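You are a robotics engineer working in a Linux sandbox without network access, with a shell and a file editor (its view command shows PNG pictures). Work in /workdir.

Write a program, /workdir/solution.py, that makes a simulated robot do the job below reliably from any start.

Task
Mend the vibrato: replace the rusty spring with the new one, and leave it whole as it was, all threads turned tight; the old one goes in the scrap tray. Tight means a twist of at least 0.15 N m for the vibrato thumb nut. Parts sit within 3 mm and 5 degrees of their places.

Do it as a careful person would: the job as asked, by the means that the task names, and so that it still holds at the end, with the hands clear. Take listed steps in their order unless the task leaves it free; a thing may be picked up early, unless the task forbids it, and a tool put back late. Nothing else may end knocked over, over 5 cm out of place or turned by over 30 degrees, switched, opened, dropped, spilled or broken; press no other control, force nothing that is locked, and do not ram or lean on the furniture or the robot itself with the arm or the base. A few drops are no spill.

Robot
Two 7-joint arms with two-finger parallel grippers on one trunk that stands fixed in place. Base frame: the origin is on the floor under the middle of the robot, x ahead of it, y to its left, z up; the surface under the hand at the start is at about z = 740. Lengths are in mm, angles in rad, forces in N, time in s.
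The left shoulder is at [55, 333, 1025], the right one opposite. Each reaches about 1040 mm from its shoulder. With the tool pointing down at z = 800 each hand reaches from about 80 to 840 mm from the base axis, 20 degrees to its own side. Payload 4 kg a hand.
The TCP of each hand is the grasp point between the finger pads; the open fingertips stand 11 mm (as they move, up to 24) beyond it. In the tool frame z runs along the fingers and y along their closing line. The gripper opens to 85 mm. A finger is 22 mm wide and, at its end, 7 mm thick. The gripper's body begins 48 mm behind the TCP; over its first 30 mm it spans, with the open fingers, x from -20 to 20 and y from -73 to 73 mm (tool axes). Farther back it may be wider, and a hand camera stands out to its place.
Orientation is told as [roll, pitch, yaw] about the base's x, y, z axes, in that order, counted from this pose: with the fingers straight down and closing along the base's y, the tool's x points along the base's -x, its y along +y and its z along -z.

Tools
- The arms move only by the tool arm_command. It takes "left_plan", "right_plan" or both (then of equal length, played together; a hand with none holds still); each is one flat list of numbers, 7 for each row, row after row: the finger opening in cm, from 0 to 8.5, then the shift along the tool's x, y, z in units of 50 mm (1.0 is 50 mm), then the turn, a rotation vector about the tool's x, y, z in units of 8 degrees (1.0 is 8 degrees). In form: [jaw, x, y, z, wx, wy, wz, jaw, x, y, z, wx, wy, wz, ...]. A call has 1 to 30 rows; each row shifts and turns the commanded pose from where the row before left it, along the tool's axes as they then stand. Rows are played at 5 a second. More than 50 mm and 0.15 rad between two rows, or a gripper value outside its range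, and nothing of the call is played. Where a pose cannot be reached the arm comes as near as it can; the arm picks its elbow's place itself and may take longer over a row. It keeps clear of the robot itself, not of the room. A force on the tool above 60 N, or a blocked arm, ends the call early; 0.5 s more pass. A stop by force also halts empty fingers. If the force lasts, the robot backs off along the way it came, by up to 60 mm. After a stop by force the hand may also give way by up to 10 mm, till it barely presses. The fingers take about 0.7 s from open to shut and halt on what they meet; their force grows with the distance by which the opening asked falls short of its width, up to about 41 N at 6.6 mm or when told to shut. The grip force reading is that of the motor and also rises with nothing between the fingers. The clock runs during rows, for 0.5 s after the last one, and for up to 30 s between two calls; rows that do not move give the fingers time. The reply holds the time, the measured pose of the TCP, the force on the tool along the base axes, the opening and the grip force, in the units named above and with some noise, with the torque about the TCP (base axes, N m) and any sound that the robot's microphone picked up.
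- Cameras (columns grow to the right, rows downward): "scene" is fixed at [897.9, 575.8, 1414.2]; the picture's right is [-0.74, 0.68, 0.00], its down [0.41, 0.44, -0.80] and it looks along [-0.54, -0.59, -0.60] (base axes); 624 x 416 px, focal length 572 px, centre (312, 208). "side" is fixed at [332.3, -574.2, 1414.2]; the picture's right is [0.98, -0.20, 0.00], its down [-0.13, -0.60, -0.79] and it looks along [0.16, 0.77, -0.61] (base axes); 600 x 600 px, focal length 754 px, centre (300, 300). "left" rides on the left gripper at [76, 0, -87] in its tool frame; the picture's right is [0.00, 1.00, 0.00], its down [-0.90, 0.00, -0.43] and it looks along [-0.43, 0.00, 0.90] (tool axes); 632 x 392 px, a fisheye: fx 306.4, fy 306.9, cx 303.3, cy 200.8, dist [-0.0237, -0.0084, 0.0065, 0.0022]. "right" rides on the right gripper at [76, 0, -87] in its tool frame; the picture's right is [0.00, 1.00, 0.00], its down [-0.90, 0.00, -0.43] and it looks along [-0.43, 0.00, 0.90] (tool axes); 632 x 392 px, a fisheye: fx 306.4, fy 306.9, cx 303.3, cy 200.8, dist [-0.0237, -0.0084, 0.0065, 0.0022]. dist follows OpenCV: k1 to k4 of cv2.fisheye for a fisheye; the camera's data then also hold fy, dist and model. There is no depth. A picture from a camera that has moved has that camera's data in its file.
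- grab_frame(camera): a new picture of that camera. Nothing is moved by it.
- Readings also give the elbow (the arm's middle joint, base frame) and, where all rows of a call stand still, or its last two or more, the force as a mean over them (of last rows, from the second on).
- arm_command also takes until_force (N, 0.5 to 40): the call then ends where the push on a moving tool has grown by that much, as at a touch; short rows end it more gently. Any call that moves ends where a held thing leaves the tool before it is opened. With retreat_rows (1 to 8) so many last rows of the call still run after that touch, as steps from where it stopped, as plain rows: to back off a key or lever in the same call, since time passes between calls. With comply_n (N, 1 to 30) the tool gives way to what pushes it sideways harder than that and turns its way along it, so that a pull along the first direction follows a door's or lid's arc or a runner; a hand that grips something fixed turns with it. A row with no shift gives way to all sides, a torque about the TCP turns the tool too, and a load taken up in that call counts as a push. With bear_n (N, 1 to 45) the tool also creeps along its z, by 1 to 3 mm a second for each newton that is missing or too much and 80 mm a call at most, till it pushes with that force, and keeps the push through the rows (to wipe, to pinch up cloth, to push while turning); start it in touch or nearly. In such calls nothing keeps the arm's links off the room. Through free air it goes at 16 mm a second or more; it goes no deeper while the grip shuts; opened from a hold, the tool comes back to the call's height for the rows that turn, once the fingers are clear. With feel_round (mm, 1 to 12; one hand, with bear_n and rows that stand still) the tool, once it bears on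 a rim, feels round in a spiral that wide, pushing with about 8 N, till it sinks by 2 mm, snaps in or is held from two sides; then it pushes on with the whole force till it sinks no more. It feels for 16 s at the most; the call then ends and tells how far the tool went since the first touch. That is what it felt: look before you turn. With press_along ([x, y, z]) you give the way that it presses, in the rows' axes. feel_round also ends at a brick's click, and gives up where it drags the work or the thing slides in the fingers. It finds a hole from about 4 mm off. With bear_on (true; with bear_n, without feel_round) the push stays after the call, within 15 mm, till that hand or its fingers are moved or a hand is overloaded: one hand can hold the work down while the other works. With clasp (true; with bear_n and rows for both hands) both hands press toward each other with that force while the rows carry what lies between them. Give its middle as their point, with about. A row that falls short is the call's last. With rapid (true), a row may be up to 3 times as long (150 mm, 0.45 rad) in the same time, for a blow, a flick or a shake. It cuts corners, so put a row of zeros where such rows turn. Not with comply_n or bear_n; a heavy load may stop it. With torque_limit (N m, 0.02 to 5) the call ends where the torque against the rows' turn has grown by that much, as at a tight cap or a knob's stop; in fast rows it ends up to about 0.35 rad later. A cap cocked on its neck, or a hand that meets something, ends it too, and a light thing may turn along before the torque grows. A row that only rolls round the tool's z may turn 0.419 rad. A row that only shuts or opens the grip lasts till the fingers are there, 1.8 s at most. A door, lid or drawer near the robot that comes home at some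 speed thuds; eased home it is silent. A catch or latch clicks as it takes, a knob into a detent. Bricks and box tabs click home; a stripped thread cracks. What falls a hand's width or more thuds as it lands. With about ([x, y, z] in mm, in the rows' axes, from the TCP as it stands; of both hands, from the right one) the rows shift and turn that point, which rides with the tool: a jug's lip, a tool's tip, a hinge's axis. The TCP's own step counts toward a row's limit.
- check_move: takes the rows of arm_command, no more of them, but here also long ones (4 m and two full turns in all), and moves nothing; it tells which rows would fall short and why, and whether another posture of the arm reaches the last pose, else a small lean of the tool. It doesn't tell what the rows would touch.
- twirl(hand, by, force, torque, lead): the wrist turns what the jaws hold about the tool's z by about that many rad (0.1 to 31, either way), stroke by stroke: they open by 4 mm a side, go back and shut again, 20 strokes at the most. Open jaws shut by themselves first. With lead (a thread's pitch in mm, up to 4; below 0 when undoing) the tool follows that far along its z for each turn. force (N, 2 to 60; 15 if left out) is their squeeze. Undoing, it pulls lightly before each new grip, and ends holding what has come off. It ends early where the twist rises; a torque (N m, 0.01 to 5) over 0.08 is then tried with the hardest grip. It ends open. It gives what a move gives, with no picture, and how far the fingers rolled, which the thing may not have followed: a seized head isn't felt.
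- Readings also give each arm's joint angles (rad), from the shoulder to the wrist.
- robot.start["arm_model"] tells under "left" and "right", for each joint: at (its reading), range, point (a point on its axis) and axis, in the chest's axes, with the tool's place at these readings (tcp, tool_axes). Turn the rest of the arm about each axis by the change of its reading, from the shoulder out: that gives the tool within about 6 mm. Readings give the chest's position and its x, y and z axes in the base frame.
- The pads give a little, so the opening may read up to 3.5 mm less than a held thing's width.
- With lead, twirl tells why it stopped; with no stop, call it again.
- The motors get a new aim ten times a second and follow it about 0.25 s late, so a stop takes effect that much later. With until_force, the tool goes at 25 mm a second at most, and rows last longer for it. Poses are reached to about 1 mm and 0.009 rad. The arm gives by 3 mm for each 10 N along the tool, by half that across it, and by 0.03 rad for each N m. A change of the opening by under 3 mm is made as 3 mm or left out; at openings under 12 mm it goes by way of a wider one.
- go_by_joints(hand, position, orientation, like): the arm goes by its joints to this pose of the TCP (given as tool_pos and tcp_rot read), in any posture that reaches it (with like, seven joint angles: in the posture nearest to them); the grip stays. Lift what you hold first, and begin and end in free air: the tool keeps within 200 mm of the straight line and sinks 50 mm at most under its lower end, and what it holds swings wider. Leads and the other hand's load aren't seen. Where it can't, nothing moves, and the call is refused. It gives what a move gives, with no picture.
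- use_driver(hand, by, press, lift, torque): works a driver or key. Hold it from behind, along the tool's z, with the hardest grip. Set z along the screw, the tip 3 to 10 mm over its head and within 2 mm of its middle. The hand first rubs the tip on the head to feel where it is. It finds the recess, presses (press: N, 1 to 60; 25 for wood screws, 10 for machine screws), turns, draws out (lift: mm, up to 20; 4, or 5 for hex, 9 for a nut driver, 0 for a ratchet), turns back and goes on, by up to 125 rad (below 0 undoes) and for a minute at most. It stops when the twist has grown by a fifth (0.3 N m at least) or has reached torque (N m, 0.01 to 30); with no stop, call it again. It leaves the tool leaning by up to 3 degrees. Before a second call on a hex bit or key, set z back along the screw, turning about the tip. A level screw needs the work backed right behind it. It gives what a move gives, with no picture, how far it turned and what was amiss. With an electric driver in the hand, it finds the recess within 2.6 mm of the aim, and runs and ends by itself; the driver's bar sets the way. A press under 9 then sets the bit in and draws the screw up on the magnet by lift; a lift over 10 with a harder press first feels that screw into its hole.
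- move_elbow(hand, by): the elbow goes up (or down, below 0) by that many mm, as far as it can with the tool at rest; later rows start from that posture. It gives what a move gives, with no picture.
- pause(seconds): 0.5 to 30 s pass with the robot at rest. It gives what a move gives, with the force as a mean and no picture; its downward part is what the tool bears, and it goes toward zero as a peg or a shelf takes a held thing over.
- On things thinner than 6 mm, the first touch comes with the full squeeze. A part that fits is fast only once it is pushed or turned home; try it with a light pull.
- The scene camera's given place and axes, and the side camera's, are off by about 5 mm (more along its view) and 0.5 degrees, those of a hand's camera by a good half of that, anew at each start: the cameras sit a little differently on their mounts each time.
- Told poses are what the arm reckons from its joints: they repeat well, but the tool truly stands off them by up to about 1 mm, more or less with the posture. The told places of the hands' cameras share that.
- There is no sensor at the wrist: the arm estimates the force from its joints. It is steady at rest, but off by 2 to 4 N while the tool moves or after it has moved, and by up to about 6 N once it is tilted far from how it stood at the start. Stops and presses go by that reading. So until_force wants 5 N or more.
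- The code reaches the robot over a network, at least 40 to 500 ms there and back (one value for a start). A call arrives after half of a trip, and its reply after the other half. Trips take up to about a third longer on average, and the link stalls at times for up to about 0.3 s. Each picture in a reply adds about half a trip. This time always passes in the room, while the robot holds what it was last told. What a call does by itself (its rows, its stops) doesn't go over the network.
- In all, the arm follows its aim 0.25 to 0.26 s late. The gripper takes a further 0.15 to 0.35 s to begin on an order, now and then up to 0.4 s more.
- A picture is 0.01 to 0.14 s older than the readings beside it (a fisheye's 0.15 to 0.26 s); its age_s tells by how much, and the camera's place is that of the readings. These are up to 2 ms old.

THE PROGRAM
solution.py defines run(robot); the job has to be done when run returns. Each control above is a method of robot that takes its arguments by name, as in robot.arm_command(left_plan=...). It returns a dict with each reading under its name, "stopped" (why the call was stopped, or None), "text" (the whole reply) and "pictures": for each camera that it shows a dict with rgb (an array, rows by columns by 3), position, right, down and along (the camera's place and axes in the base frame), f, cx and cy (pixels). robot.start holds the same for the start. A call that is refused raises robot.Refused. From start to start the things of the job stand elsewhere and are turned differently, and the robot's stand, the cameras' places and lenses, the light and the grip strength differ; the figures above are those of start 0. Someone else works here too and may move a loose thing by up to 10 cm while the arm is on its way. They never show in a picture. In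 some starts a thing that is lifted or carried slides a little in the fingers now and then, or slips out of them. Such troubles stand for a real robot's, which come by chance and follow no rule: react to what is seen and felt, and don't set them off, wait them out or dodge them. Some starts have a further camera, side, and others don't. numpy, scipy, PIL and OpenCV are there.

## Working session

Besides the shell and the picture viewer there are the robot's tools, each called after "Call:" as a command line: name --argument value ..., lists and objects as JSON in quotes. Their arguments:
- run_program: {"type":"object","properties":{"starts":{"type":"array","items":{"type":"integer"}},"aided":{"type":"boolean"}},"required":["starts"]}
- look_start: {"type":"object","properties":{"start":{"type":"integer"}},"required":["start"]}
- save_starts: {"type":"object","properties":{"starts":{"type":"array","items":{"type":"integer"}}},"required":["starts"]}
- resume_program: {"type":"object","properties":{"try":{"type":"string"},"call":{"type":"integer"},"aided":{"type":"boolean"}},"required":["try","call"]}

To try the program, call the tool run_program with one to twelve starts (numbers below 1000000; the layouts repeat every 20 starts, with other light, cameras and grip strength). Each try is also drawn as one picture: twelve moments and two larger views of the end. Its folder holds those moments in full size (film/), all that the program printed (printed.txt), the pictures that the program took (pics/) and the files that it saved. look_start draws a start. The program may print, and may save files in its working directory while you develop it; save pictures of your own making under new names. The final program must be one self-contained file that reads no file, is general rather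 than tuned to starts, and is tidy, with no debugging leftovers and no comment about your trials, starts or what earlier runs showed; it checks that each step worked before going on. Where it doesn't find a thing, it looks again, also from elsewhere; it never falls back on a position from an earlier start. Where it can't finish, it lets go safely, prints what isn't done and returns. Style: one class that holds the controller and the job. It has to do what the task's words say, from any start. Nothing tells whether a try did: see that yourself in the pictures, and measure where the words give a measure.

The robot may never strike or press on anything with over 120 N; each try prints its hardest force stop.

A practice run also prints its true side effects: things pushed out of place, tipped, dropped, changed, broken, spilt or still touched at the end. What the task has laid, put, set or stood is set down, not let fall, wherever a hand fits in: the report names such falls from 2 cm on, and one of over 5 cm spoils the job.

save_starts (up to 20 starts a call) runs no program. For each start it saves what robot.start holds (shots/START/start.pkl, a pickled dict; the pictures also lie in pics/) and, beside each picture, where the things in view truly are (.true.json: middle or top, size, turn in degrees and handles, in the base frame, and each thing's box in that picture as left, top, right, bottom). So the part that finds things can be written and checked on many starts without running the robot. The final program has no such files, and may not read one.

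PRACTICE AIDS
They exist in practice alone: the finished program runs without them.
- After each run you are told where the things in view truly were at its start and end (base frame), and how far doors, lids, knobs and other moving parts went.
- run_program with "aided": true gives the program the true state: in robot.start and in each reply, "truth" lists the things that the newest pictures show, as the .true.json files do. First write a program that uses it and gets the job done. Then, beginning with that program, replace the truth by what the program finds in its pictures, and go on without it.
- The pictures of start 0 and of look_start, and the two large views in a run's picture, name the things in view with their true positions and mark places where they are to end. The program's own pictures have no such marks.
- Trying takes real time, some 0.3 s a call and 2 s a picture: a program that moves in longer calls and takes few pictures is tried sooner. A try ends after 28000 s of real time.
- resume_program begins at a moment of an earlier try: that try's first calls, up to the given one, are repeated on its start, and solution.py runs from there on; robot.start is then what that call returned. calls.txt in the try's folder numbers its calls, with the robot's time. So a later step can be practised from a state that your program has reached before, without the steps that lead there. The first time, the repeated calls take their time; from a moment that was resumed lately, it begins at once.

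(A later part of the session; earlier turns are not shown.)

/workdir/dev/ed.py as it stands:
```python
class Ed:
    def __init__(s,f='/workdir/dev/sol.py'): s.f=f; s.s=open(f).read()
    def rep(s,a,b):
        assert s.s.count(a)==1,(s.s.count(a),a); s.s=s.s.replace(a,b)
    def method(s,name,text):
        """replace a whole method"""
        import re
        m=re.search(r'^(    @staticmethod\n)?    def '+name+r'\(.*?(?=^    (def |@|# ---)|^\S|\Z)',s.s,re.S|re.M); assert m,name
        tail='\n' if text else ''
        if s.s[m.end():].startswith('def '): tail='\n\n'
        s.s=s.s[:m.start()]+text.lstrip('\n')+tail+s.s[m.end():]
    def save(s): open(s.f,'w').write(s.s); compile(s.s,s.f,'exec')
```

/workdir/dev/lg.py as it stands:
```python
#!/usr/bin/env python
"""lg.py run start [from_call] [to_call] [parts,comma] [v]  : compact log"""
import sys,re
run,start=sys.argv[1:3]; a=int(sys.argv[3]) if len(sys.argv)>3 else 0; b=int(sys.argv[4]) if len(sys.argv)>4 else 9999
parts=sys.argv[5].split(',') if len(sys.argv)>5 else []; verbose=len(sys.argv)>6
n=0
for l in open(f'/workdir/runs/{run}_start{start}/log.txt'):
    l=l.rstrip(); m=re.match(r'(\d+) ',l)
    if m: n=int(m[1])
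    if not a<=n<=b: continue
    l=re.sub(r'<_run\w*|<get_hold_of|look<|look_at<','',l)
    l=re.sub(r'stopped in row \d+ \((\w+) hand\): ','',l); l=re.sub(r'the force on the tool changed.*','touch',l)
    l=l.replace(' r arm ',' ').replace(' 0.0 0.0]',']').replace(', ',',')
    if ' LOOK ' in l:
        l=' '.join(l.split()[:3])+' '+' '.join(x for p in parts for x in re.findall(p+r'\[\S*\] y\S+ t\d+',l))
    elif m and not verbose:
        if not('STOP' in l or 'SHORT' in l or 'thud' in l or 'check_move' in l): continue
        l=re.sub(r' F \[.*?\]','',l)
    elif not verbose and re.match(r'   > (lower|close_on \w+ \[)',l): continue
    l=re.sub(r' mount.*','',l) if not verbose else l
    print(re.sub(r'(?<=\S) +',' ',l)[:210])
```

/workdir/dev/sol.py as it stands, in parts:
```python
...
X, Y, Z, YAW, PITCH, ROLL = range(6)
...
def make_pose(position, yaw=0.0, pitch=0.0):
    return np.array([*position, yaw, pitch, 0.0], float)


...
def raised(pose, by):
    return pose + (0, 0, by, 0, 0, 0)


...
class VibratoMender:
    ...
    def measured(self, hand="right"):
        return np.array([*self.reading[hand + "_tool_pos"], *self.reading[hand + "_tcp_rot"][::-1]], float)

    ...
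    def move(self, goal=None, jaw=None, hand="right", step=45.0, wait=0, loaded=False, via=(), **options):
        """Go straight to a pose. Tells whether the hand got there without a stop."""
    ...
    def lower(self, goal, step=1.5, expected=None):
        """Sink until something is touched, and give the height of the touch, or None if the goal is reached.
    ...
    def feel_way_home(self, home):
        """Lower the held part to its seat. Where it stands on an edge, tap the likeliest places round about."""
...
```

```bash
cd /workdir/dev && sed -n 420,860p sol.py
```

```text
    def headroom(self, points, boxes):
        """How far the points have to be raised to pass over all that is known, and over any loose thing."""
        tops = np.where(self.distances(points, boxes) < 4, boxes[:, 5], self.site[Z] + 30).max(axis=1)
        leaflet = self.site[Z] - BOARD_HEIGHT + np.minimum(3 * (4 - self.wall_distance[self.cells(points)]), 275)
        return (np.maximum(tops, leaflet) + 6 - points[:, Z]).max()

    # ------------------------------------------------------------- seeing

    def project(self, view, points, mount=None):
        mount = view.mount if mount is None else mount
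        seen = ((points - view.eye) @ view.axes - mount[:3]) @ Rotation.from_rotvec(mount[3:]).as_matrix()
        radius = np.hypot(seen[..., 0], seen[..., 1]) + 1e-9
        angle = np.minimum(np.arctan2(radius, seen[..., 2]), 1.5)
        bent = angle * np.polyval([*view.bend[::-1], 1.0], angle ** 2) / radius
        return seen[..., :2] * bent[..., None] * view.focal + view.centre

    def covered(self, view, bodies, grow=0):
        """The pixels behind these convex bodies."""
        mask = np.zeros(view.light.shape, np.uint8)
        for points in bodies:
            edge = outline(points, np.zeros(6), view.eye)[0] if points[:, Z].max() < view.eye[Z] - 40 else points
            cv2.fillConvexPoly(mask, cv2.convexHull(np.round(self.project(view, edge)).astype(np.int32)), 1)
        return cv2.dilate(mask, np.ones((2 * grow + 1, 2 * grow + 1), np.uint8)) > 0

    def make_view(self, picture, hand="right"):
        red, green, blue = cv2.split(cv2.GaussianBlur(picture["rgb"].astype(np.float32), (0, 0), 0.7))
        light = red + green + blue + 30
        view = SimpleNamespace(
            eye=np.array(picture["position"]), axes=np.column_stack([picture[k] for k in ("right", "down", "along")]),
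            focal=np.array([picture["f"], picture["fy"]]), centre=np.array([picture["cx"], picture["cy"]]),
            bend=picture["dist"], mount=self.mount if hand == "right" else np.zeros(6), light=light)
        other = "left" if hand == "right" else "right"
        bodies = [to_base(self.measured(hand), finger_points(self.reading[hand + "_grip_width"], k)) for k in (-1, 1)]
        bodies.append(to_base(self.measured(hand), slab(0, 0, 24, 40, 2, (44, 60))))
        others = to_base(self.measured(other), hand_points(self.jaw[other]))
        others = others[(others - view.eye) @ view.axes[:, 2] > 20]
        rows, columns = np.indices(light.shape)
        view.hidden = (self.covered(view, bodies + ([others] if len(others) > 3 else []), grow=4)
                       | (np.hypot(columns - view.centre[0], rows - view.centre[1]) > 1.04 * view.focal[0]))

        warmth, redness = (red - blue) / light, (red - green) / light
        mat = ramp(warmth, -0.035, -0.07)
        table = ramp((green - (red + blue) / 2) / light, 0.012, 0.028) * ramp(redness, -0.01, -0.032)
        thing = (1 - mat) * (1 - table)
        no_glare = ramp(red / (cv2.dilate(red, np.ones((13, 13), np.uint8)) + 1), 0.6, 0.85)
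        view.mat_light = np.median(light[mat > 0.9]) if (mat > 0.9).any() else np.median(light)
        view.features = {
            "warm": red - blue, "cool": blue - red, "bright": green, "dark": -green,
            "mat": 100 * mat, "table": 100 * table,
            "grey": 100 * thing * ramp(warmth + 0.04 * ramp(light / view.mat_light, 1.3, 1.6), 0.10, 0.07),
            "brass": 100 * thing * ramp(redness, 0.125, 0.085) * ramp(red / view.mat_light, 0.2, 0.3)
                     * np.maximum(ramp(warmth, 0.05, 0.11), ramp(red / view.mat_light, 0.36, 0.48) * no_glare),
            "rust": 100 * ramp(warmth, 0.06, 0.14) * ramp(blue / view.mat_light, 0.34, 0.26)
                    * ramp(green - blue - 0.1 * ramp(light / view.mat_light, 0.5, 0.8) * (red - blue)
                           - 0.05 * (red - blue), -1, 5),
            "red": 100 * ramp(redness, 0.16, 0.22)}
        for image in view.features.values():
            image[view.hidden] = np.nan
        return view

    def look(self):
        self.reading.update(self.robot.grab_frame(camera="right"))
        view = self.make_view(self.reading["pictures"]["right"])
        self.check_still_held()
        if self.board is not None and not self.held:
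            self.map_ground(view)
        return view

    def plan_view(self, view, image, height, every=1):
        """The image as it falls on the level plane at this height."""
        grid = GRID[::every, ::every]
        pixels = self.project(view, np.dstack([grid, np.full(grid.shape[:2], height)])).astype(np.float32)
        return cv2.remap(image, pixels[..., 0], pixels[..., 1], cv2.INTER_LINEAR, borderValue=np.nan)

    def map_ground(self, view):
        """Note where the mat is bare, and where the leaflet or something unseen may stand."""
        mat = self.plan_view(view, view.features["mat"], self.site[Z])
        table = self.plan_view(view, view.features["table"], self.site[Z] - BOARD_HEIGHT)
        steep = np.linalg.norm(GRID - view.eye[:2], axis=-1) < view.eye[Z] - self.site[Z]
        self.bare_mat = np.where(steep & np.isfinite(mat), mat > 50, self.bare_mat | (mat > 50) & ~self.low_ground)
        self.low_ground |= (mat > 50) | (table > 50)
        tall = ~self.low_ground & (GRID[..., X] > self.site[X])
        tall &= self.distances(GRID.reshape(-1, 2), [self.board]).reshape(tall.shape) > 0
        core = cv2.distanceTransform(tall.astype(np.uint8), cv2.DIST_L2, 5) > 25
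        tall = (tall & (cv2.distanceTransform((~core).astype(np.uint8), cv2.DIST_L2, 5) < 36)).astype(np.uint8)
        self.wall_distance = CELL * (cv2.distanceTransform(1 - tall, cv2.DIST_L2, 5)
                                     - cv2.distanceTransform(tall, cv2.DIST_L2, 5))

    def fit(self, model, pose, views, free, reaches=(8, 5, 3, 3), calibrate=False):
        """Move a model until its outline lies on the pictures' edges. Gives the pose and the share of edges met."""
        free = [*free, *(range(6, 12) if calibrate else ()), 12]
        spread = np.array([15, 15, 15, 0.4, 0.4, 0.4, 4, 4, 4, 0.01, 0.01, 0.01, 0.4])[free]
        for reach in reaches:
            marks, in_sight = [], 0
            for view, (points, feature) in product(views, model):
                middle, behind, ahead = outline(points, pose, view.eye)
                pixels = self.project(view, to_base(pose, middle))
                along = self.project(view, to_base(pose, ahead)) - self.project(view, to_base(pose, behind))
                normals = along[:, ::-1] * (-1, 1) / (np.linalg.norm(along, axis=1, keepdims=True) + 1e-9)
                offsets, found, seen = edge_offsets(view.features[feature], pixels, normals, reach)
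                near = view.focal[0] / np.linalg.norm(to_base(pose, points.mean(axis=0)) - view.eye)
                marks.append((view, middle[found], (pixels + normals * offsets[:, None])[found], normals[found], near))
                in_sight += seen.sum()
            if sum(len(mark[1]) for mark in marks) < 8:
                return pose, 0.0

            def misses(change):
                moved, blur = shifted(pose, *change[:6]), np.clip(change[12], -1.5, 1.5)
                return np.concatenate([((self.project(v, to_base(moved, p), v.mount + change[6:12]) - e) * n).sum(axis=1)
                                       for v, p, e, n, _ in marks]) + blur

            change = np.zeros(13)
            miss = misses(change)
            slope = np.column_stack([(misses(1e-3 * np.eye(13)[i]) - miss) / 1e-3 for i in free])
            pull = np.r_[np.zeros(6), self.mount, 0][free]
            for _ in range(6):
                weight = 1 / (1 + ((miss + slope @ change[free]) / (reach / 5)) ** 2)
                change[free] = -np.linalg.solve(slope.T @ (slope * weight[:, None]) + np.diag(spread ** -2.0),
                                                slope.T @ (miss * weight) + pull / spread ** 2)
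            miss = misses(change)
            pose = shifted(pose, *change[:6])
            self.mount += change[6:12]
        allowed = np.concatenate([np.full(len(mark[1]), max(1.1, 0.9 * mark[4])) for mark in marks])
        return pose, float((np.abs(miss) < allowed).sum() / max(in_sight, 14))

    # ------------------------------------------------- finding the vibrato

    def match(self, views, level, layers, boxes, pattern, allowed=True):
        """The level pose at which a pattern is best met, and how well.

        Each layer is a feature and its height. From the distances to the boxes, the pattern tells for each
        layer where the feature should be high and where low.
        """
        images = [sum(np.nan_to_num(self.plan_view(view, view.features[feature], level + height, 2) / 50 - 1)
                      for view in views) / len(views) for feature, height in layers]
        span = np.arange(-45, 46) * 2 * CELL
        around = np.stack(np.meshgrid(span, span), axis=-1).reshape(-1, 2)
        matches = []
        for yaw in np.radians(np.arange(0, 360, 3)):
            masks = pattern(*self.distances(around, self.boxes(make_pose((0, 0, 0), yaw), boxes)).T)
            kernels = [(high / high.sum() - low / low.sum()).reshape(len(span), -1) for high, low in masks]
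            score = allowed * sum(cv2.filter2D(image, -1, kernel.astype(np.float32), borderType=cv2.BORDER_CONSTANT)
                                  for image, kernel in zip(images, kernels)).ravel()
            matches.append((make_pose((*GRID[::2, ::2].reshape(-1, 2)[score.argmax()], level), yaw), score.max()))
        return max(matches, key=lambda match: match[1])

    def spot_vibrato(self, views):
        """Rough pose: a block on the mat, with the bright plate toward one end. None if there is none."""
        def pattern(block, plate):
            return ((block > 0) & (block < 24), (block < 0) & (block > -24)), (plate < 0, (plate > 0) & (block < 0))

        level = TABLE_Z + BOARD_HEIGHT if self.site is None else self.site[Z]
        pose, score = self.match(views, level, [("mat", 30), ("brass", 36)], VIBRATO_BOXES[:2], pattern)
        return pose if score > 0.9 else None

    def find_vibrato(self):
        views = [self.make_view(self.reading["pictures"][hand], hand) for hand in ("right", "left")]
        self.stand_by("left", 0)
        self.stand_by("right", 85)
        for position in (None, (420, -50, 1040), (420, 150, 1040), (420, -250, 1040)):
            if position:
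                self.move(self.unwound(make_pose(position)), wait=1)
                views = [self.look()]
            for view in views:
                self.site = self.spot_vibrato([view])
                if self.site is not None:
                    return
        raise RuntimeError("the vibrato is nowhere to be seen")

    def survey(self):
        """Look at the vibrato from four sides, which also tells how the camera sits on the hand."""
        for _ in range(4):
            views = []
            sides = [(-20, -20, 1), (15, -25, 0), (10, 0, 3), (0, 0, 2)]
            hands = [self.unwound(shifted(self.site, x, y, 150, yaw=-k * QUARTER + 2 * QUARTER)) for x, y, k in sides]
            for hand in sorted(hands, key=lambda pose: -pose[YAW]):
                self.move(hand, 85, wait=1)
                views.append(self.look())
            rough = self.spot_vibrato(views)
            if rough is None:
                rough = self.spot_vibrato(views[-1:])
            if rough is not None:
                self.mount[:] = 0
                self.site, share = self.fit(VIBRATO + NUT_IN_PLACE, rough, views, (X, Y, Z, YAW),
                                            (12, 8, 5, 3, 3), calibrate=True)
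                if share > 0.7:
                    return views
        raise RuntimeError("the vibrato could not be measured")

    def measure_nut_top(self, first_try=3.0):
        """Touch the top of the nut with the fingertips and give its height."""
        nominal = raised(self.site, THINGS[NUT].level + THINGS[NUT].height + finger_reach(12))
        nominal[YAW] = self.aim["right"][YAW]
        self.move_fully(raised(nominal, 25), 12, wait=1)
        self.move(raised(nominal, first_try), step=4, until_force=10)
        height = self.lower(raised(nominal, -14), step=1.0)
        self.move_fully(raised(nominal, 40))
        if height is None:
            raise InterruptedError("the nut is not where it was seen")
        return height - finger_reach(self.reading["right_grip_width"])

    def take_stock(self):
        """Measure the vibrato and the board, and make sure that the new spring and the tray are there."""
        views = self.survey()
        level = self.measure_nut_top(first_try=12.0) - THINGS[NUT].level - THINGS[NUT].height
        self.mount[:3] += (0, 0, level - self.site[Z]) @ views[0].axes
        self.site[Z] = level
        self.move_fully(self.unwound(shifted(self.site, 0, 0, 190)), 85)
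        self.move_fully(self.unwound(shifted(self.site, -90, 0, 190)), wait=1)
        views.append(self.look())
        self.site, _ = self.fit(VIBRATO + NUT_IN_PLACE, self.site, views, (X, Y, YAW), (5, 3, 3), calibrate=True)

        mat = np.any([self.plan_view(view, view.features["mat"], level) > 50 for view in views], axis=0)
        mat = cv2.morphologyEx(mat.astype(np.uint8), cv2.MORPH_OPEN, np.ones((5, 5), np.uint8))
        _, labels, stats, _ = cv2.connectedComponentsWithStats(mat)
        mat = GRID[labels == 1 + stats[1:, cv2.CC_STAT_AREA].argmax()]
        centre, size, angle = cv2.minAreaRect(mat.astype(np.float32))
        self.board = (*centre, np.radians(angle), size[0] / 2 + 4, size[1] / 2 + 4, level)
        for view in views:
            self.map_ground(view)
        for name in (TRAY, NEW):
            seen = [found for view in views[-2:] for found in self.detect(name, view)]
            self.loose[name] = max(seen, key=lambda found: found[1])[0] if seen else self.find(name)

    def check_vibrato(self):
        """Measure the vibrato again, from where the hand is, and keep the rest under its handle."""
        for attempt in range(4):
            view = self.look()
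            for start in (self.site, None):
                start = self.spot_vibrato([view]) if start is None else start
                if start is None:
                    continue
                site, share = self.fit(VIBRATO, start, [view], (X, Y, YAW))
                if share > 0.6:
                    site[YAW] = self.site[YAW] + wrap(site[YAW] - self.site[YAW])
                    moved, self.site = apart(site, self.site), site
                    if self.rest is not None and apart(shifted(site, 130), shifted(self.rest, 130)) > 5:
                        self.set_rest()
                    return moved
            self.travel(shifted(self.site, 0, 0, 150 + 15 * attempt))
        raise RuntimeError("the vibrato is no longer to be seen")

    # ------------------------------------------------ finding loose things

    def model(self, name, view):
        """The thing's shape, with a feature made for it in this view: its colour, less what only looks like it."""
        image = view.features[THINGS[name].colour].copy()
        fixed = [to_base(self.site, slab(x, y, a - 3, b, 1, (top - 14, top))) for x, y, a, b, top in VIBRATO_BOXES[2:]]
        fixed += [to_base(self.on_stud(other), piece) for other in self.stack if other != HANDLE
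                  for piece in THINGS[other].pieces]
        if name == HANDLE:
            image[self.covered(view, fixed + [to_base(self.site, slab(-12.9, -26, 76, 45, 13, (30, 36)))], 2)] = np.nan
        elif THINGS[name].colour == "grey":
            brass = [to_base(self.site, VIBRATO[0][0])]
            if self.where(HANDLE) is not None:
                brass += [to_base(self.where(HANDLE), piece) for piece in THINGS[HANDLE].pieces]
            image[self.covered(view, brass, grow=3) & (view.light > 1.75 * view.mat_light)] = 0
            image[self.covered(view, fixed, grow=1)] = np.nan
        disc = cv2.getStructuringElement(cv2.MORPH_ELLIPSE, (7, 7))
        cleaned = np.nan_to_num(image)
        if name != HANDLE:
            cleaned = cv2.morphologyEx(cv2.morphologyEx(cleaned, cv2.MORPH_CLOSE, disc), cv2.MORPH_OPEN, disc)
        view.features[name] = np.where(np.isnan(image), np.nan, cleaned)
        return [(HANDLE_FACE if name == HANDLE else THINGS[name].pieces[0], name)]

    def resting(self, name, seen, view, yaw, pitch):
        """The pose of a thing that rests on something and whose middle lies on the ray to the seen point."""
        half = THINGS[name].width / 2 if pitch else THINGS[name].height / 2
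        for floor in np.unique(self.floors(name != TRAY)[:, 5])[::-1]:
            position = view.eye + (seen - view.eye) * (floor + half - view.eye[Z]) / (seen[Z] - view.eye[Z])
            if self.support(position, name != TRAY) >= floor:
                break
        return make_pose(position, yaw, pitch)

    def detect(self, name, view):
        """All that may be this thing in the view, as (pose, share of its outline that is met), the best first."""
        thing, model = THINGS[name], self.model(name, view)
        height = self.site[Z] + thing.height / 2
        mask = (self.plan_view(view, view.features[name], height) > 50).astype(np.uint8)
        mask = cv2.morphologyEx(mask, cv2.MORPH_OPEN, np.ones((3, 3), np.uint8))
        near_ground = cv2.dilate(self.low_ground.astype(np.uint8), np.ones((21, 21), np.uint8)) > 0
        area = {HANDLE: 2900, TRAY: 9300}.get(name) or np.pi * thing.width ** 2 / 4
        taken = self.covered(view, [to_base(self.site, slot) for slot in SLOTS]
                             + [to_base(self.loose[other], piece) for other in self.loose.keys() - {name, TRAY}
                                for piece in THINGS[other].pieces])
        found = []
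        for contour in cv2.findContours(mask, cv2.RETR_EXTERNAL, cv2.CHAIN_APPROX_NONE)[0]:
            points = GRID[contour[:, 0, 1], contour[:, 0, 0]].astype(np.float32)
            centre, size, angle = cv2.minAreaRect(points)
            seen = np.array([*centre, height])
            cell = self.cells(seen[None])
            on_board = self.distances(seen[None], [self.board])[0, 0] < 20
            if not 0.2 * area < cv2.contourArea(points) < 5 * area or self.wall_distance[cell][0] < 0:
                continue
            if not (on_board or near_ground[cell][0]) or seen[X] < NEAREST:
                continue
            yaw = np.radians(angle) + (QUARTER if size[1] > size[0] else 0)
            if name == HANDLE:
                starts = [shifted(self.resting(name, seen, view, yaw + turn, 0), -48) for turn in (0, np.pi)]
            elif name == TRAY:
                starts = [self.resting(name, seen, view, yaw + turn, 0) for turn in (0, QUARTER)]
            else:
                starts = [self.resting(name, seen, view, 0, 0)]
                starts += [self.resting(name, seen, view, k * np.pi / 6, QUARTER) for k in range(6)]
            fits = [self.fit_resting(name, model, start, view, (14, 8, 5, 3, 3)) for start in starts]
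            pose, share = max(fits, key=lambda fit: fit[1] + (self.coils_agree(fit[0], view) if name in (OLD, NEW)
                                                              else -0.08 * fit[0][PITCH]))
            shape = self.covered(view, [to_base(pose, piece) for piece in thing.pieces])
            if share > 0.4 and view.hidden[shape].mean() < 0.25 and taken[shape].mean() < 0.55:
                found.append((pose, share))
        return sorted(found, key=lambda fit: -fit[1])

    def coils_agree(self, pose, view):
        """How much the stripes in the picture speak for a spring that lies so, rather than for one that stands."""
        if pose[PITCH] == 0:
            return 0.0
        span = np.arange(-9, 9.1, 0.5)
        patch = np.dstack([*np.meshgrid(span, span), np.full((len(span), len(span)), 9)])
        pixels = self.project(view, to_base(make_pose(pose[:3], pose[YAW]), patch)).astype(np.float32)
        across, along = np.square(np.gradient(cv2.remap(view.light, *cv2.split(pixels), cv2.INTER_LINEAR))).sum(axis=(1, 2))
        return (along - across) / (along + across + 1) - 0.4

    def fit_resting(self, name, model, pose, view, reaches=(8, 5, 3, 3), free=(X, Y)):
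        """Fit a thing that keeps its height and its lean."""
        (points, feature), = model
        lying = abs(np.sin(pose[PITCH])) > 0.9
        lean = 0.0 if name == HANDLE else pose[PITCH]
        # Polished flanks mirror the ground and do not show.
        points = to_base(make_pose((0, 0, 0), 0, lean), points * ((0.73, 0.73, 1) if name == NEW and lying else 1))
        if name == NUT and lying:
            points = slab(0, 0, 5.4, 10, 3, (6.0,))
        elif name in (NUT, CAP) and not lying:
            points[:, Z] = np.maximum(points[:, Z], points[:, Z].max() - 2)
        if Y in free and (name in (HANDLE, TRAY) or lying):
            free += (YAW,)
        level, share = self.fit([(points, feature)], shifted(pose, pitch=-lean), [view], free, reaches)
        bodies = [to_base(level, piece) for piece in (THINGS[name].pieces if name == HANDLE else [points])]
        inside, rim, around = (self.covered(view, bodies, grow) & np.isfinite(view.features[name]) for grow in (0, 3, 6))
        inside, around = (view.features[name][mask].sum() / (mask.sum() + 10) for mask in (inside, around & ~rim))
        contrast = inside - 1.5 * around if name in (NUT, CAP) else inside
        return shifted(level, pitch=lean), share * ramp(contrast, 40, 70)

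    def handle_on_vibrato(self):
        """Find a handle that lies or leans on the vibrato by what sticks out beyond the plate. None if there is none."""
        def pattern(bar):
            return [(bar < 0, (bar > 3) & (bar < 13))]

        views = [self.look_at(shifted(self.site, x, y), self.site[YAW] + turn, 190)
                 for x, y, turn in ((0, 30, -QUARTER), (-60, -26, 0), (0, -80, QUARTER))]
        model = [self.model(HANDLE, view) for view in views][0]
        near = self.distances(GRID[::2, ::2].reshape(-1, 2), self.boxes(self.site, VIBRATO_BOXES[:1]))[:, 0] < 60
        fits = []
        for height in (5, 20, 35, 50, 65):
            rough, _ = self.match(views, self.site[Z] + height, [(HANDLE, 3)], [(0, 0, 89, 8, 0)], pattern, near)
            for turn, pitch in product((0, np.pi), (-0.22, 0, 0.22)):
                start = shifted(shifted(rough, yaw=turn, pitch=pitch), -48)
                pose, share = self.fit(model, start, views, (X, Y, Z, YAW, PITCH), (14, 10, 6, 4, 3))
                bodies = [to_base(pose, piece) for piece in THINGS[HANDLE].pieces]
                inside = [view.features[HANDLE][self.covered(view, bodies)] for view in views]
                fill = min(np.nansum(pixels) / (np.isfinite(pixels).sum() + 50) for pixels in inside)
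                fits.append((pose, share * ramp(fill, 40, 85) - 0.1 * self.failures_at(pose)))
        pose, score = max(fits, key=lambda fit: fit[1])
        return pose if score > 0.4 else None

    def look_at(self, spot, yaw, height, beyond=30):
        """Bring the camera over a spot, and so the hand beyond it, as far as the arm reaches, and take a picture."""
        for back, turn in product((0, 30, 60, 100, 150), (0, QUARTER, -QUARTER, np.pi)):
            hand = shifted(make_pose((*spot[:2], self.site[Z] + height), yaw + turn), beyond)
            toward = self.shoulder[:2] - hand[:2]
            hand[:2] += back * toward / np.linalg.norm(toward)
            if self.reachable(hand) and self.gap(to_base(hand, hand_points(60)), self.obstacles()) > 8:
                self.travel(hand, None if self.held else 60)
                break
        return self.look()

    def failures_at(self, pose):
        return sum(apart(pose, place) < 8 for place in self.failures)

    def find(self, name):
        """Look for a loose thing: where it was seen last, from several sides, and then all over the table."""
        last = self.loose.get(name, self.site)
        yaw = last[YAW] if name == HANDLE else self.aim["right"][YAW]
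        middle = shifted(last, THINGS[name].grip)
        close = 185 if name == TRAY else 125
        lookouts = [(middle, yaw, close), (middle, yaw + QUARTER, 190), (middle, yaw - QUARTER, 190)]
        lookouts += [(shifted(self.site, x, y), self.site[YAW] + turn, 200) for turn in (0, QUARTER, -QUARTER)
                     for x, y in ((-150, 60), (-150, -140), (30, -140), (60, 90), (-330, 0))]
        checked = []
        for count, (spot, yaw, height) in enumerate(lookouts):
            if name == HANDLE and count == 1:
                pose = self.handle_on_vibrato()
                if pose is not None:
                    self.loose[name] = pose
                    return pose
            for closer in range(3):
                view = self.look_at(spot, yaw, height, 60 if height == close and name not in (HANDLE, TRAY) else 30)
                found = [(share - 0.3 * self.failures_at(pose), pose) for pose, share in self.detect(name, view)
                         if sum(apart(pose, other) < 10 for _, other in checked) < 2]
                if not found:
                    break
                score, pose = max(found, key=lambda fit: fit[0] - apart(fit[1], spot) / 600)
                middle = shifted(pose, THINGS[name].grip)
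                if closer > 0 or height == close and apart(middle, spot) < 25:
                    score *= apart(middle, view.eye) < 0.8 * (view.eye[Z] - pose[Z])
                    checked.append((score, self.which_side_up(pose, view) if name == NUT else pose))
                    if score > 0.6:
                        self.loose[name] = checked[-1][1]
                        return self.loose[name]
                spot, yaw, height = middle, (pose[YAW] if name == HANDLE else yaw + QUARTER * (height == close)), close
        if not any(score > 0 for score, _ in checked):
            raise RuntimeError(f"the {name} is nowhere to be seen")
        self.loose[name] = max(checked, key=lambda fit: fit[0])[1]
        return self.loose[name]

    def which_side_up(self, pose, view):
        """A standing nut that shows its hole is upside down."""
        if pose[PITCH] == 0:
            hole, face = (np.round(self.project(view, to_base(pose, slab(0, 0, r, r, r, (6,))))).astype(int)
                          for r in (1.5, 7))
            hole, face = (np.median(view.light[np.clip(p[:, 1], 0, len(view.light) - 1), p[:, 0]]) for p in (hole, face))
            if hole < 0.7 * face:
                return make_pose(pose[:3], pose[YAW], np.pi)
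        return pose

    # ------------------------------------------------- picking and placing

    def grasp_pose(self, name, pose, yaw, tilt, room):
        """The hand's pose for a grasp whose lowest finger corner stays within this much under the part's middle."""
        sine, cosine = abs(np.sin(tilt)), np.cos(tilt)
        depth = np.clip((room - 11 * sine) / cosine, min(1, room), 4)
        aside = max(0.0, 11 - (room - depth * cosine) / sine) * np.sign(tilt) if sine > 0.05 else 0.0
        at = make_pose(to_base(pose, (THINGS[name].grip, 0, 0)), yaw, tilt)
        return shifted(at, -aside, 0, finger_reach(THINGS[name].width) - depth)

    def ways_to_hold(self, name, pose):
        """Yaws of the hand that suit the part as it lies, each with the part's pitch and yaw as the hand sees them."""
        if name == HANDLE:
            return [(pose[YAW] + turn, pose[PITCH], turn) for turn in (0.0, np.pi)]
        if abs(np.sin(pose[PITCH])) < 0.1:
            return [(self.site[YAW] + k * np.pi / 12, pose[PITCH], 0.0) for k in range(24)]
        ways = [(pose[YAW] + turn, wrap(pose[PITCH] * np.cos(turn), np.pi), 0.0) for turn in (0, np.pi)]
```

```bash
cd /workdir/dev && sed -n 860,1313p sol.py
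```

```text
        ways = [(pose[YAW] + turn, wrap(pose[PITCH] * np.cos(turn), np.pi), 0.0) for turn in (0, np.pi)]
        ways = [(yaw, abs(pitch) if abs(pitch) > 1.2 else pitch, 0.0) for yaw, pitch, _ in ways]
        if name == NUT and self.nut_axis is not None:
            ways = [(yaw, pitch * np.sign(self.nut_axis @ (np.cos(yaw), np.sin(yaw), 0)), 0.0) for yaw, pitch, _ in ways]
        return ways + [(pose[YAW] + turn, pose[PITCH], -turn) for turn in (QUARTER, -QUARTER)]

    def plan_grasp(self, name, pose):
        """The grasp with room for the fingers that leaves the part most nearly upright in the hand."""
        thing, boxes = THINGS[name], self.obstacles(but=name)
        middle, upright = to_base(pose, (thing.grip, 0, 0)), abs(np.sin(pose[PITCH])) < 0.5
        half = thing.height / 2 if upright and name != HANDLE else thing.width / 2
        room = max(min(middle[Z] - self.support(middle), half) - 1, 2.0)
        depths = {room, 2.0} if name == HANDLE else {room, 1.0, min(room, 3 - thing.height / 4)}
        plans = []
        for yaw, pitch, turn in self.ways_to_hold(name, pose):
            width = thing.height if abs(np.sin(turn)) > 0.5 else thing.width
            tilts = {0.0} if turn else {0.0, np.clip(pitch, -0.4, MAX_TILT), 0.4}
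            asides = (0, 15, 30, -12) if name == HANDLE else (0, 4, -4)
            for tilt, depth, spare, aside in product(tilts, depths, (14, 8), asides):
                hand = shifted(self.grasp_pose(name, pose, yaw, tilt, depth), aside)
                if not self.reachable(hand) or not (upright or depth > 0):
                    continue
                gap = min(self.gap(to_base(raised(hand, lift), hand_points(width + spare)), boxes) for lift in (0, 20))
                lean = 0.0 if name == OLD and not tilt else abs(wrap(pitch - tilt)) + abs(turn)
                cost = (12 * lean + 4 * (lean > 0.05) - min(gap, 6) + (room - depth) / 4 + (14 - spare) / 3
                        + 6 * bool(aside) + 0.6 * abs(self.unwound(hand)[YAW] - self.aim["right"][YAW]))
                if gap > 1:
                    plans.append(SimpleNamespace(cost=cost, hand=hand, jaw=width + spare, width=width,
                                                 yaw=turn, pitch=wrap(pitch - tilt)))
        for plan in sorted(plans, key=lambda plan: plan.cost)[:12]:
            if plan.hand[PITCH] == 0 or self.arm_can_reach(plan.hand):
                return plan
        self.failures.append(pose)
        raise InterruptedError(f"there is no room to grasp the {name}")

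    def arm_can_reach(self, goal):
        start, goal = self.aim["right"], self.unwound(goal)
        over = make_pose((*goal[:2], max(start[Z], goal[Z] + 80)), goal[YAW], goal[PITCH])
        rows = self.rows(start, over, self.jaw["right"], 45)
        if len(rows) > 25:
            way = over - start
            frames = [start + way * i / 25 for i in range(26)]
            rows = [[self.jaw["right"] / 10, *((b - a)[:3] @ axes(a) @ TOOL_AXES / 50),
                     *(Rotation.from_matrix((axes(a) @ TOOL_AXES).T @ axes(b) @ TOOL_AXES).as_rotvec() / np.radians(8))]
                    for a, b in zip(frames, frames[1:])]
        rows += self.rows(over, goal, self.jaw["right"], 45)[:5]
        reply = self.robot.check_move(right_plan=[float(value) for row in rows for value in row])
        return "short" not in reply["text"]

    def close_on(self, name, pose, width=None, yaw=0.0, pitch=0.0):
        """Shut the fingers on a part that is believed to have this pose. Tells whether they found it."""
        width = THINGS[name].width if width is None else width
        self.move(jaw=width - 8, loaded=True)
        if abs(self.reading["right_grip_width"] - width) > 2.5:
            self.move(jaw=width + 16, loaded=True)
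            return False
        offset = to_own(self.measured(), pose[:3]) * (1, 0, 1)
        self.held = SimpleNamespace(name=name, width=width, offset=offset, yaw=yaw, pitch=pitch)
        self.loose.pop(name, None)
        return True

    def let_go(self):
        name, pose = self.held.name, self.held_pose(self.measured())
        jaw, self.held = self.held.width + 13, None
        self.move(jaw=jaw, loaded=True, wait=1)
        return name, pose

    def pick_up(self, name):
        """One try at a loose part: find it, look again from close by, grasp it and lift it. Gives its old pose."""
        pose = self.find(name)
        plan = self.plan_grasp(name, pose)
        self.travel(raised(plan.hand, THINGS[name].height / 2 + 22), plan.jaw)
        view = self.look()
        near, share = self.fit_resting(name, self.model(name, view), pose, view)
        if share < 0.45 or apart(near, pose) > 5:
            self.failures.append(pose)
            if self.failures_at(pose) < 2:
                raise InterruptedError(f"the {name} is not where it was a moment ago")
            near = pose
        hand = self.unwound(plan.hand)
        hand[:2] += (shifted(near, THINGS[name].grip) - shifted(pose, THINGS[name].grip))[:2]
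        hand[YAW] += wrap(near[YAW] - pose[YAW])
        self.move_fully(raised(hand, THINGS[name].height / 2 + 10))
        touch = self.lower(hand, step=2.5, expected=hand[Z] + 0.5)
        if (touch is not None and touch > hand[Z] + 3) or not self.close_on(name, near, plan.width, plan.yaw, plan.pitch):
            self.move(raised(self.aim["right"], 40))
            self.failures.append(pose)
            raise InterruptedError(f"the fingers missed the {name}")
        self.failures = []
        self.move_fully(raised(self.aim["right"], 12), step=6)
        return near

    def fetch(self, name):
        """Take a loose part so that it sits upright in the hand, standing it up first if need be."""
        for _ in range(6):
            on_the_ground = self.pick_up(name)[Z] < self.site[Z] + THINGS[name].width
            if name == OLD or (on_the_ground and abs(self.held.pitch) < 0.12 and not self.held.yaw):
                return
            self.park()
        raise RuntimeError(f"the {name} would not stand up")

    def free_spot(self, margin):
        """A pose of the hand at which its part rests on bare mat, as nearly upright as the wrist allows."""
        held, here = self.held, self.aim["right"]
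        goal = 0.0 if abs(held.pitch) < 1.2 else np.copysign(QUARTER, held.pitch)
        tilt = 0.0 if abs(held.pitch) < 0.12 or held.yaw else np.clip(goal - held.pitch, -MAX_TILT, MAX_TILT)
        part = to_base(make_pose(held.offset, held.yaw, held.pitch), self.body(held.name))
        fingers, boxes = hand_points(held.width + 14), self.obstacles(margin=margin)
        room = CELL * cv2.distanceTransform(self.bare_mat.astype(np.uint8), cv2.DIST_L2, 5)
        roomy = room[::4, ::4] > 22
        spots, berth = GRID[::4, ::4][roomy], shifted(self.site, *BERTHS[held.name]) if held.name in BERTHS else here
        costs = np.linalg.norm(spots - berth[:2], axis=1) - 3 * np.minimum(room[::4, ::4][roomy], 40)
        options = []
        for yaw in self.site[YAW] + QUARTER * np.arange(4):
            level = make_pose((0, 0, 0), yaw, tilt)
            lowest = min(to_base(level, part)[:, Z].min(), to_base(level, fingers)[:, Z].min())
            shift = to_base(level, held.offset + (THINGS[held.name].grip * np.cos(held.yaw), 0, 0))
            spin = abs(self.unwound(make_pose(here[:3], yaw, tilt))[YAW] - here[YAW]) / 4
            spin += 2 * abs(wrap(yaw + held.yaw - self.site[YAW])) if held.name == HANDLE else 0
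            options += [(cost + 40 * spin, make_pose((*(spot - shift[:2]), self.site[Z] - lowest), yaw, tilt))
                        for spot, cost in zip(spots, costs)]
        asked = 0
        for _, hand in sorted(options, key=lambda option: option[0]):
            if room[self.cells(to_base(hand, part))].min() < 10 or not self.reachable(raised(hand, 90)):
                continue
            if self.gap(to_base(raised(hand, 1.5), np.vstack([fingers, part])), boxes) < 7:
                continue
            asked += 1
            if not tilt or (asked % 15 == 1 and self.arm_can_reach(hand)):
                return hand
        return None

    def set_down(self, hand):
        """Lower the held part until it touches, near this pose of the hand, and let go."""
        self.travel(raised(hand, 20 if self.held.name == HANDLE else 12))
        hand = self.unwound(hand)
        touch = self.lower(raised(hand, -18), step=2, expected=hand[Z] + 0.5)
        if touch is None or touch > hand[Z] + (16 if self.held.name == HANDLE else 9):
            self.move(raised(hand, 40))
            self.bare_mat[np.linalg.norm(GRID - hand[:2], axis=-1) < 30] = False
            raise InterruptedError("there is something in the way")
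        name, pose = self.let_go()
        self.loose[name] = pose
        self.nut_axis = axes(pose)[:, 2] if name == NUT and abs(pose[PITCH]) > 1.2 else None
        self.move_fully(raised(self.aim["right"], 35))

    def park(self):
        for margin in (22, 8):
            hand = self.free_spot(margin)
            if hand is not None:
                return self.set_down(hand)
        raise RuntimeError(f"there is no free place for the {self.held.name}")

    def scrap(self):
        """Set the rusty spring down in the middle of the tray."""
        tray = self.find(TRAY)
        part = to_base(self.held_pose(np.zeros(6)), self.body(OLD))
        hands = []
        for yaw in tray[YAW] + QUARTER * np.arange(4):
            level = make_pose((0, 0, 0), yaw, self.aim["right"][PITCH])
            hand = make_pose(tray[:3] - to_base(level, self.held.offset), yaw, level[PITCH])
            hand[Z] = tray[Z] - TRAY_RIM / 2 + TRAY_FLOOR - to_base(level, part)[:, Z].min()
            gap = self.gap(to_base(raised(hand, 1), hand_points(38)), self.obstacles())
            if self.reachable(raised(hand, 40)):
                hands.append((min(gap, 8) - abs(self.unwound(hand)[YAW] - self.aim["right"][YAW]), hand))
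        if not hands:
            raise RuntimeError("the tray is out of reach")
        hand = max(hands, key=lambda option: option[0])[1]
        self.travel(raised(hand, TRAY_RIM + 5))
        view = self.look()
        near, share = self.fit_resting(TRAY, self.model(TRAY, view), tray, view)
        if share < 0.45 or apart(near, tray) > 6:
            raise InterruptedError("the tray is not where it was a moment ago")
        self.set_down(hand)
        self.check_scrapped()

    def check_scrapped(self):
        tray, spring = self.find(TRAY), None
        view = self.look()
        for pose, _ in self.detect(OLD, view):
            if (np.abs(to_own(tray, pose[:3]))[:2] < (45, 33)).all():
                spring = self.loose[OLD] = pose
        if spring is None and (np.abs(to_own(tray, self.find(OLD)[:3]))[:2] > (45, 33)).any():
            raise InterruptedError("the rusty spring is not in the tray")

    # ------------------------------------------------------- the left hand

    def left_hand_away(self):
        if self.rest is not None:
            self.move(raised(self.aim["left"], -8), hand="left")
            self.move(self.aim["left"] + np.r_[axes(self.rest) @ (45, 0, 0), 0, 0, 0], hand="left")
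            self.move(self.aim["left"] + np.r_[axes(self.rest) @ (40, 0, 120), 0, 0, 0], hand="left")
            self.rest = None

    def set_rest(self):
        """Bring the shut left fingers just under the tail of the handle; while they bear it, they slide along."""
        rest = shifted(shifted(self.site, 137, 0, THINGS[HANDLE].level - 1.5, pitch=REST_PITCH), 11, 0, 10)
        rest[YAW] = self.aim["left"][YAW] + wrap(rest[YAW] - self.aim["left"][YAW])
        if self.stack[-1:] != [HANDLE]:
            self.left_hand_away()
            for back, up in ((70, 110), (40, -10), (0, -10)):
                self.move_fully(rest + np.r_[axes(self.site) @ (back, 0, up), 0, 0, 0], 0, hand="left")
        self.rest = self.site.copy()
        self.move(rest, hand="left", step=2.5, wait=1)

    # ------------------------------------------------------ work at the stud

    def hand_for(self, name, yaw=None, sag=0.0):
        """The hand's pose when it grasps a part on the stud."""
        thing, part = THINGS[name], shifted(self.on_stud(name), pitch=sag)
        hand = shifted(part, thing.grip, 0, finger_reach(thing.width) - min(thing.height / 2 - 1, 4))
        hand[YAW] = hand[YAW] if yaw is None else yaw
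        return self.unwound(hand)

    def stroke_yaw(self, sense):
        """The yaw over the stud from which the wrist can make a whole stroke in this sense."""
        hand = make_pose(self.site[:3], self.aim["right"][YAW])
        return hand[YAW] - sense * STROKE / 2 - self.wrist_angle(hand)

    def hover_over_stud(self, hand_pose, jaw=None):
        """Hover over the pose that hand_pose() gives until the vibrato is seen to stand still."""
        for _ in range(5):
            hand = hand_pose()
            lowest = to_base(hand, self.right_hand_points(self.jaw["right"] if jaw is None else jaw))[:, Z].min()
            self.travel(raised(hand, self.site[Z] + STUD_TOP + 14 - lowest), jaw)
            if self.check_vibrato() < 2.5:
                return self.unwound(hand_pose())
        raise RuntimeError("the vibrato does not stand still")

    def take_off(self, name):
        """Lift the topmost part off the stud. The handle may have sagged onto the roller."""
        for sag in (0.0, SAG) if name == HANDLE else (0.0,):
            hand = self.hover_over_stud(lambda: self.hand_for(name, sag=sag), THINGS[name].width + 14)
            touch = self.lower(hand, step=4, expected=hand[Z] + 0.5)
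            if (touch is None or touch < hand[Z] + 3) and self.close_on(name, self.on_stud(name)):
                self.stack.remove(name)
                return self.lift_off_stud(hand)
        self.not_on_stud(name)

    def not_on_stud(self, name):
        self.move(raised(self.aim["right"], 50))
        self.loose[name] = self.on_stud(name)
        self.stack.remove(name)
        raise InterruptedError(f"the {name} is not on the stud")

    def lift_off_stud(self, hand):
        self.move_fully(raised(hand, STUD_TOP + 7 - THINGS[self.held.name].level), step=4)

    def nut_is_free(self, hand):
        """Pull lightly: a nut that is still on its thread holds the hand back."""
        before = self.measured()[Z]
        for lift in (2.5, 6.0):
            self.move(raised(hand, lift), wait=2, loaded=True)
            if self.measured()[Z] - before < 0.85 * lift - 0.2:
                self.move(hand, loaded=True)
                return False
        return True

    def turn_nut(self, hand, sense):
        """One stroke with the nut in the fingers, following its thread. Gives the hand's new pose."""
        end = hand + (0, 0, sense * PITCH_OF_THREAD * STROKE / (2 * np.pi), sense * STROKE, 0, 0)
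        self.nut_rise = np.clip(self.nut_rise + end[Z] - hand[Z], 0, STUD_TOP - THINGS[NUT].level)
        self.move_fully(end, loaded=True)
        return end

    def grasp_nut_anew(self, hand, sense):
        """Let go, turn back by a stroke and grasp again. Gives the hand's new pose."""
        self.let_go()
        hand = hand - (0, 0, 0, sense * STROKE, 0, 0)
        self.move_fully(hand)
        if not self.close_on(NUT, raised(hand, 4 - finger_reach(THINGS[NUT].width))):
            raise InterruptedError("the nut is not between the fingers")
        return hand

    def unscrew(self):
        hand = self.hover_over_stud(lambda: self.hand_for(NUT, self.stroke_yaw(1)), THINGS[NUT].width + 14)
        hand = raised(hand, self.nut_rise)
        self.lower(hand, step=4, expected=hand[Z] + 0.5)
        if not self.close_on(NUT, raised(hand, 4 - finger_reach(THINGS[NUT].width))):
            self.not_on_stud(NUT)
        for _ in range(16):
            hand = self.turn_nut(hand, 1)
            if self.nut_is_free(hand):
                self.stack.remove(NUT)
                return
            hand = self.grasp_nut_anew(hand, 1)
        raise RuntimeError("the nut does not come off")

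    def check_grasp(self):
        """Look at the part in the fingers; set it down again if it has slid or sits off the middle."""
        name, view = self.held.name, self.look()
        pose = self.held_pose(self.measured())
        seen, share = self.fit_resting(name, self.model(name, view), pose, view, (10, 6, 3, 3), (X,))
        slide = to_own(pose, seen[:3])[X]
        if share > 0.5 and (abs(slide) > 1.5 or abs(self.held.offset[X] + THINGS[name].grip + slide) > 2):
            self.park()
            raise InterruptedError(f"the {name} has slid in the fingers")

    def seat_pose(self, yaw):
        """The hand's pose when the part that it holds is home on the stud."""
        home = self.on_stud(self.held.name)
        home[YAW] = yaw
        return shifted(home, *-self.held.offset)

    def feel_way_home(self, home):
        """Lower the held part to its seat. Where it stands on an edge, tap the likeliest places round about."""
        span = np.arange(-4, 4.1, 0.2)
        places = np.stack(np.meshgrid(span, span), axis=-1) + home[:2]
        odds = (1 + np.square(places - home[:2]).sum(axis=-1) / 3) ** -2.5
        play, hand = 0.5 if self.held.name == NEW else 0.9, home.copy()
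        level = self.lower(raised(hand, -5), expected=home[Z])
        for _ in range(45):
            if level is None or level < home[Z] + 1.8:
                return level is not None
            odds *= 1 - 0.9 * np.exp(-np.square((places - self.measured()[:2]) / play).sum(axis=-1))
            last, hand = hand, make_pose((*places.reshape(-1, 2)[odds.argmax()], level - 2), home[YAW])
            over = [make_pose((*pose[:2], level + 1.5), home[YAW]) for pose in (last, last, hand, hand)]
            self.move(hand, via=over, wait=1, loaded=True)
            if self.measured()[Z] < level - 1:
                hand[Z] = home[Z]
                level = self.lower(raised(hand, -5), expected=home[Z])
        return False

    def put_on(self):
        """Slip the held part over the stud and let go of it once it is home."""
        self.check_grasp()
        name = self.held.name
        home = self.hover_over_stud(lambda: self.seat_pose(self.site[YAW]))
        self.move_fully(raised(home, STUD_TOP - THINGS[name].level + 3), step=4)
        seated = self.feel_way_home(home)
        hand = make_pose((*self.aim["right"][:2], home[Z]), home[YAW])
        if not seated:
            self.lift_off_stud(hand)
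            self.park()
            raise InterruptedError(f"the {name} would not go home")
        self.stack.append(self.let_go()[0])
        self.move_fully(raised(hand, STUD_TOP - THINGS[name].level + 11))

    def start_nut(self):
        """Set the nut on the stud and turn it until it has taken the thread. Gives the hand's pose."""
        self.check_grasp()
        home = self.hover_over_stud(lambda: self.seat_pose(self.stroke_yaw(-1)))
        entry = STUD_TOP - THINGS[NUT].level
        for x, y in ((0, 0), (0, 0), (1.2, 0), (-1.2, 0)):
            hand = shifted(home, x, y)
            self.move_fully(raised(hand, entry + 5), step=4)
            touch = self.lower(raised(hand, entry - 6), step=1.0, expected=hand[Z] + entry - 1)
            if touch is None:
                break
            hand[Z] = touch - 1
            self.stack.append(NUT)
            self.nut_rise = entry
            hand = self.turn_nut(hand, -1)
            if not self.nut_is_free(hand):
                return hand
            self.stack.remove(NUT)
        self.move_fully(raised(self.aim["right"], 12))
        self.park()
        raise InterruptedError("the nut would not take the thread")

    def screw_on(self):
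        hand = self.start_nut()
        hand[:2] = self.site[:2]
        for _ in range(2):
            hand = self.turn_nut(self.grasp_nut_anew(hand, -1), -1)
        self.let_go()
        self.move(raised(hand, 30))

    def tighten(self):
        """Turn the nut until the twist is reached and it turns no further, then make sure that it is down."""
        hand = self.hover_over_stud(lambda: self.hand_for(NUT, self.stroke_yaw(-1)), THINGS[NUT].width + 12)
        self.lower(raised(hand, self.nut_rise + 0.5), step=4)
        for _ in range(8):
            self.reading.update(self.robot.twirl(hand="right", by=18.0, force=20, lead=PITCH_OF_THREAD, torque=TWIST))
            self.aim["right"], self.jaw["right"] = self.measured(), self.reading["right_grip_width"]
            tight = "torque asked for" in (self.reading["stopped"] or "")
            if tight and abs(self.reading["fingers rolled"]) < 0.15:
                break
        else:
            raise RuntimeError("the nut does not come tight")
        self.move_fully(make_pose(raised(self.aim["right"], 30)[:3], self.aim["right"][YAW]))
        proud = self.measure_nut_top() - self.site[Z] - THINGS[NUT].level - THINGS[NUT].height
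        if proud > 2:
            raise RuntimeError(f"the nut is tight but stands {proud:.0f} mm too high")

    # ------------------------------------------------------------- the job

    def get_hold_of(self, name):
        if self.held and name in self.stack:
            self.let_go()
        if self.held:
            return
        if name not in self.stack:
            self.fetch(name)
        elif name == NUT:
            self.unscrew()
        else:
            self.take_off(name)

    def bring(self, name, deliver):
        self.get_hold_of(name)
        deliver()

    def insist(self, step, *arguments):
        """Take a step, and take it again whenever something comes between."""
        for _ in range(8):
            try:
                return step(*arguments)
            except InterruptedError as trouble:
                print(f"Trying again: {trouble}.")
        raise RuntimeError("too many tries went wrong")

    def prepare(self):
        self.take_stock()
        self.hover_over_stud(lambda: self.hand_for(NUT), 36)
        self.set_rest()

    def withdraw(self):
        """Put down whatever is still held and take both hands clear."""
        try:
            if self.held and self.held.name not in self.stack:
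                self.insist(lambda: self.held and self.park())
        except RuntimeError as trouble:
            print(f"Could not lay the part aside: {trouble}.")
        if self.held:
            self.let_go()
        if self.site is not None:
            self.move(raised(self.aim["right"], max(0, self.site[Z] + 170 - self.aim["right"][Z])))
            self.left_hand_away()

    def run(self):
        steps = [("find the vibrato", self.find_vibrato),
                 ("take stock and support the handle", self.prepare),
                 ("take off the thumb nut", self.bring, NUT, self.park),
                 ("take off the handle", self.bring, HANDLE, self.park),
                 ("take off the spring cap", self.bring, CAP, self.park),
                 ("put the rusty spring in the scrap tray", self.bring, OLD, self.scrap),
                 ("put on the new spring", self.bring, NEW, self.put_on),
                 ("put the spring cap back", self.bring, CAP, self.put_on),
                 ("put the handle back", self.bring, HANDLE, self.put_on),
                 ("screw the thumb nut on", self.bring, NUT, self.screw_on),
                 ("tighten the thumb nut", self.tighten)]
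        try:
            while steps:
                self.insist(*steps[0][1:])
                steps.pop(0)
            print("The vibrato is mended.")
        except (RuntimeError, self.robot.Refused) as trouble:
            print(f"Stopped: {trouble}. Not done: {'; '.join(step[0] for step in steps)}.")
        self.withdraw()


def run(robot):
    VibratoMender(robot).run()
```

```bash
cd /workdir/dev && cp sol.py sol_017.py && cat > /tmp/e1.py <<'EOF'
from ed import Ed
e=Ed()
e.method('feel_way_home', '''    def feel_way_home(self, home):
        """Lower the held part to its seat. Where it stands on an edge, slide it round in a spiral until it sinks."""
        turns = np.sqrt(np.arange(1, 97) * 4 * np.pi)
        spiral = (0.11 * turns * (np.cos(turns), np.sin(turns))).T
        hand = home.copy()
        for _ in range(4):
            level = self.lower(raised(hand, -5), expected=home[Z])
            if level is None or level < home[Z] + 1.8:
                return level is not None
            for stretch in np.split(spiral, 16):
                path = [make_pose((*(hand[:2] + step), level - 1.5), home[YAW]) for step in stretch]
                self.move(path[-1], via=path[:-1], loaded=True)
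                if self.measured()[Z] < level - 0.8:
                    break
            else:
                return False
            hand[:2] = self.measured()[:2]
        return False
''')
e.save()
EOF
python /tmp/e1.py; for s in 53 58; do echo == $s; grep -n '!!' ../runs/017_start$s/log.txt; done; cat lp.sh; cat t19.py
```

```text
== 53
120:!! INJECTED drop handle ['travel', 'set_down', 'park']
123:!! InterruptedError bring the handle slipped out of the fingers
139:!! RuntimeError bring there is no free place for the handle
140:!! RuntimeError insist there is no free place for the handle
== 58
108:!! INJECTED drop thumb nut ['travel', 'set_down', 'park']
111:!! InterruptedError bring the thumb nut slipped out of the fingers
149:!! INJECTED drop handle ['travel', 'set_down', 'park']
152:!! InterruptedError bring the handle slipped out of the fingers
168:!! RuntimeError bring there is no free place for the handle
169:!! RuntimeError insist there is no free place for the handle
#!/bin/bash
# lp.sh run start from to : verbose short lines
python /workdir/dev/lg.py $1 $2 $3 $4 ${5:-vib} v | grep -v -E '> lower|> fit \[' | sed -E 's/; the commanded[^[]*//; s/ q7 \S+//; s/<(fetch|screw_on)//' | cut -c1-${6:-170}
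from offline import *
import time
def sim(run,s):
    k=looks(run,s,'check_vibrato')[1]; m,v=look(run,s,k); out=[]
    for name in (NUT,HANDLE,CAP):
        hand=m.hand_for(name); m.aim['right']=raised(hand,25); m.reading['right_joint angles'][6]=m.wrist_angle(hand) if 0 else wrap(hand[YAW]+np.pi-np.arctan2(*(to_base(hand,WRIST)-m.shoulder)[1::-1]))
        m.held=SimpleNamespace(name=name,width=THINGS[name].width,offset=to_own(hand,m.on_stud(name)[:3]),yaw=0.,pitch=0.); m.stack.remove(name)
        t=time.time(); mg=22; h=m.free_spot(22)
        if h is None: mg=8; h=m.free_spot(8)
        if h is None: out.append('NONE'); continue
        t1=time.time(); r=m.route(m.aim['right'],m.unwound(raised(h,12)),30)
        m.loose[name]=m.held_pose(h); m.held=None
        out.append('%s y%d m%d z%s st%d (%.1f %.1f)'%(to_own(m.site,m.loose[name][:3])[:2].round(),np.degrees(wrap(h[YAW]-m.site[YAW])),mg,r[:,2].round().astype(int),max(m.stretch(p) for p in r),t1-t,time.time()-t1))
    print(s,*out,sep=' | ')
for s in range(1,13): sim('012',s)Traceback (most recent call last):
  File "/tmp/e1.py", line 1, in <module>
    from ed import Ed
ModuleNotFoundError: No module named 'ed'
```

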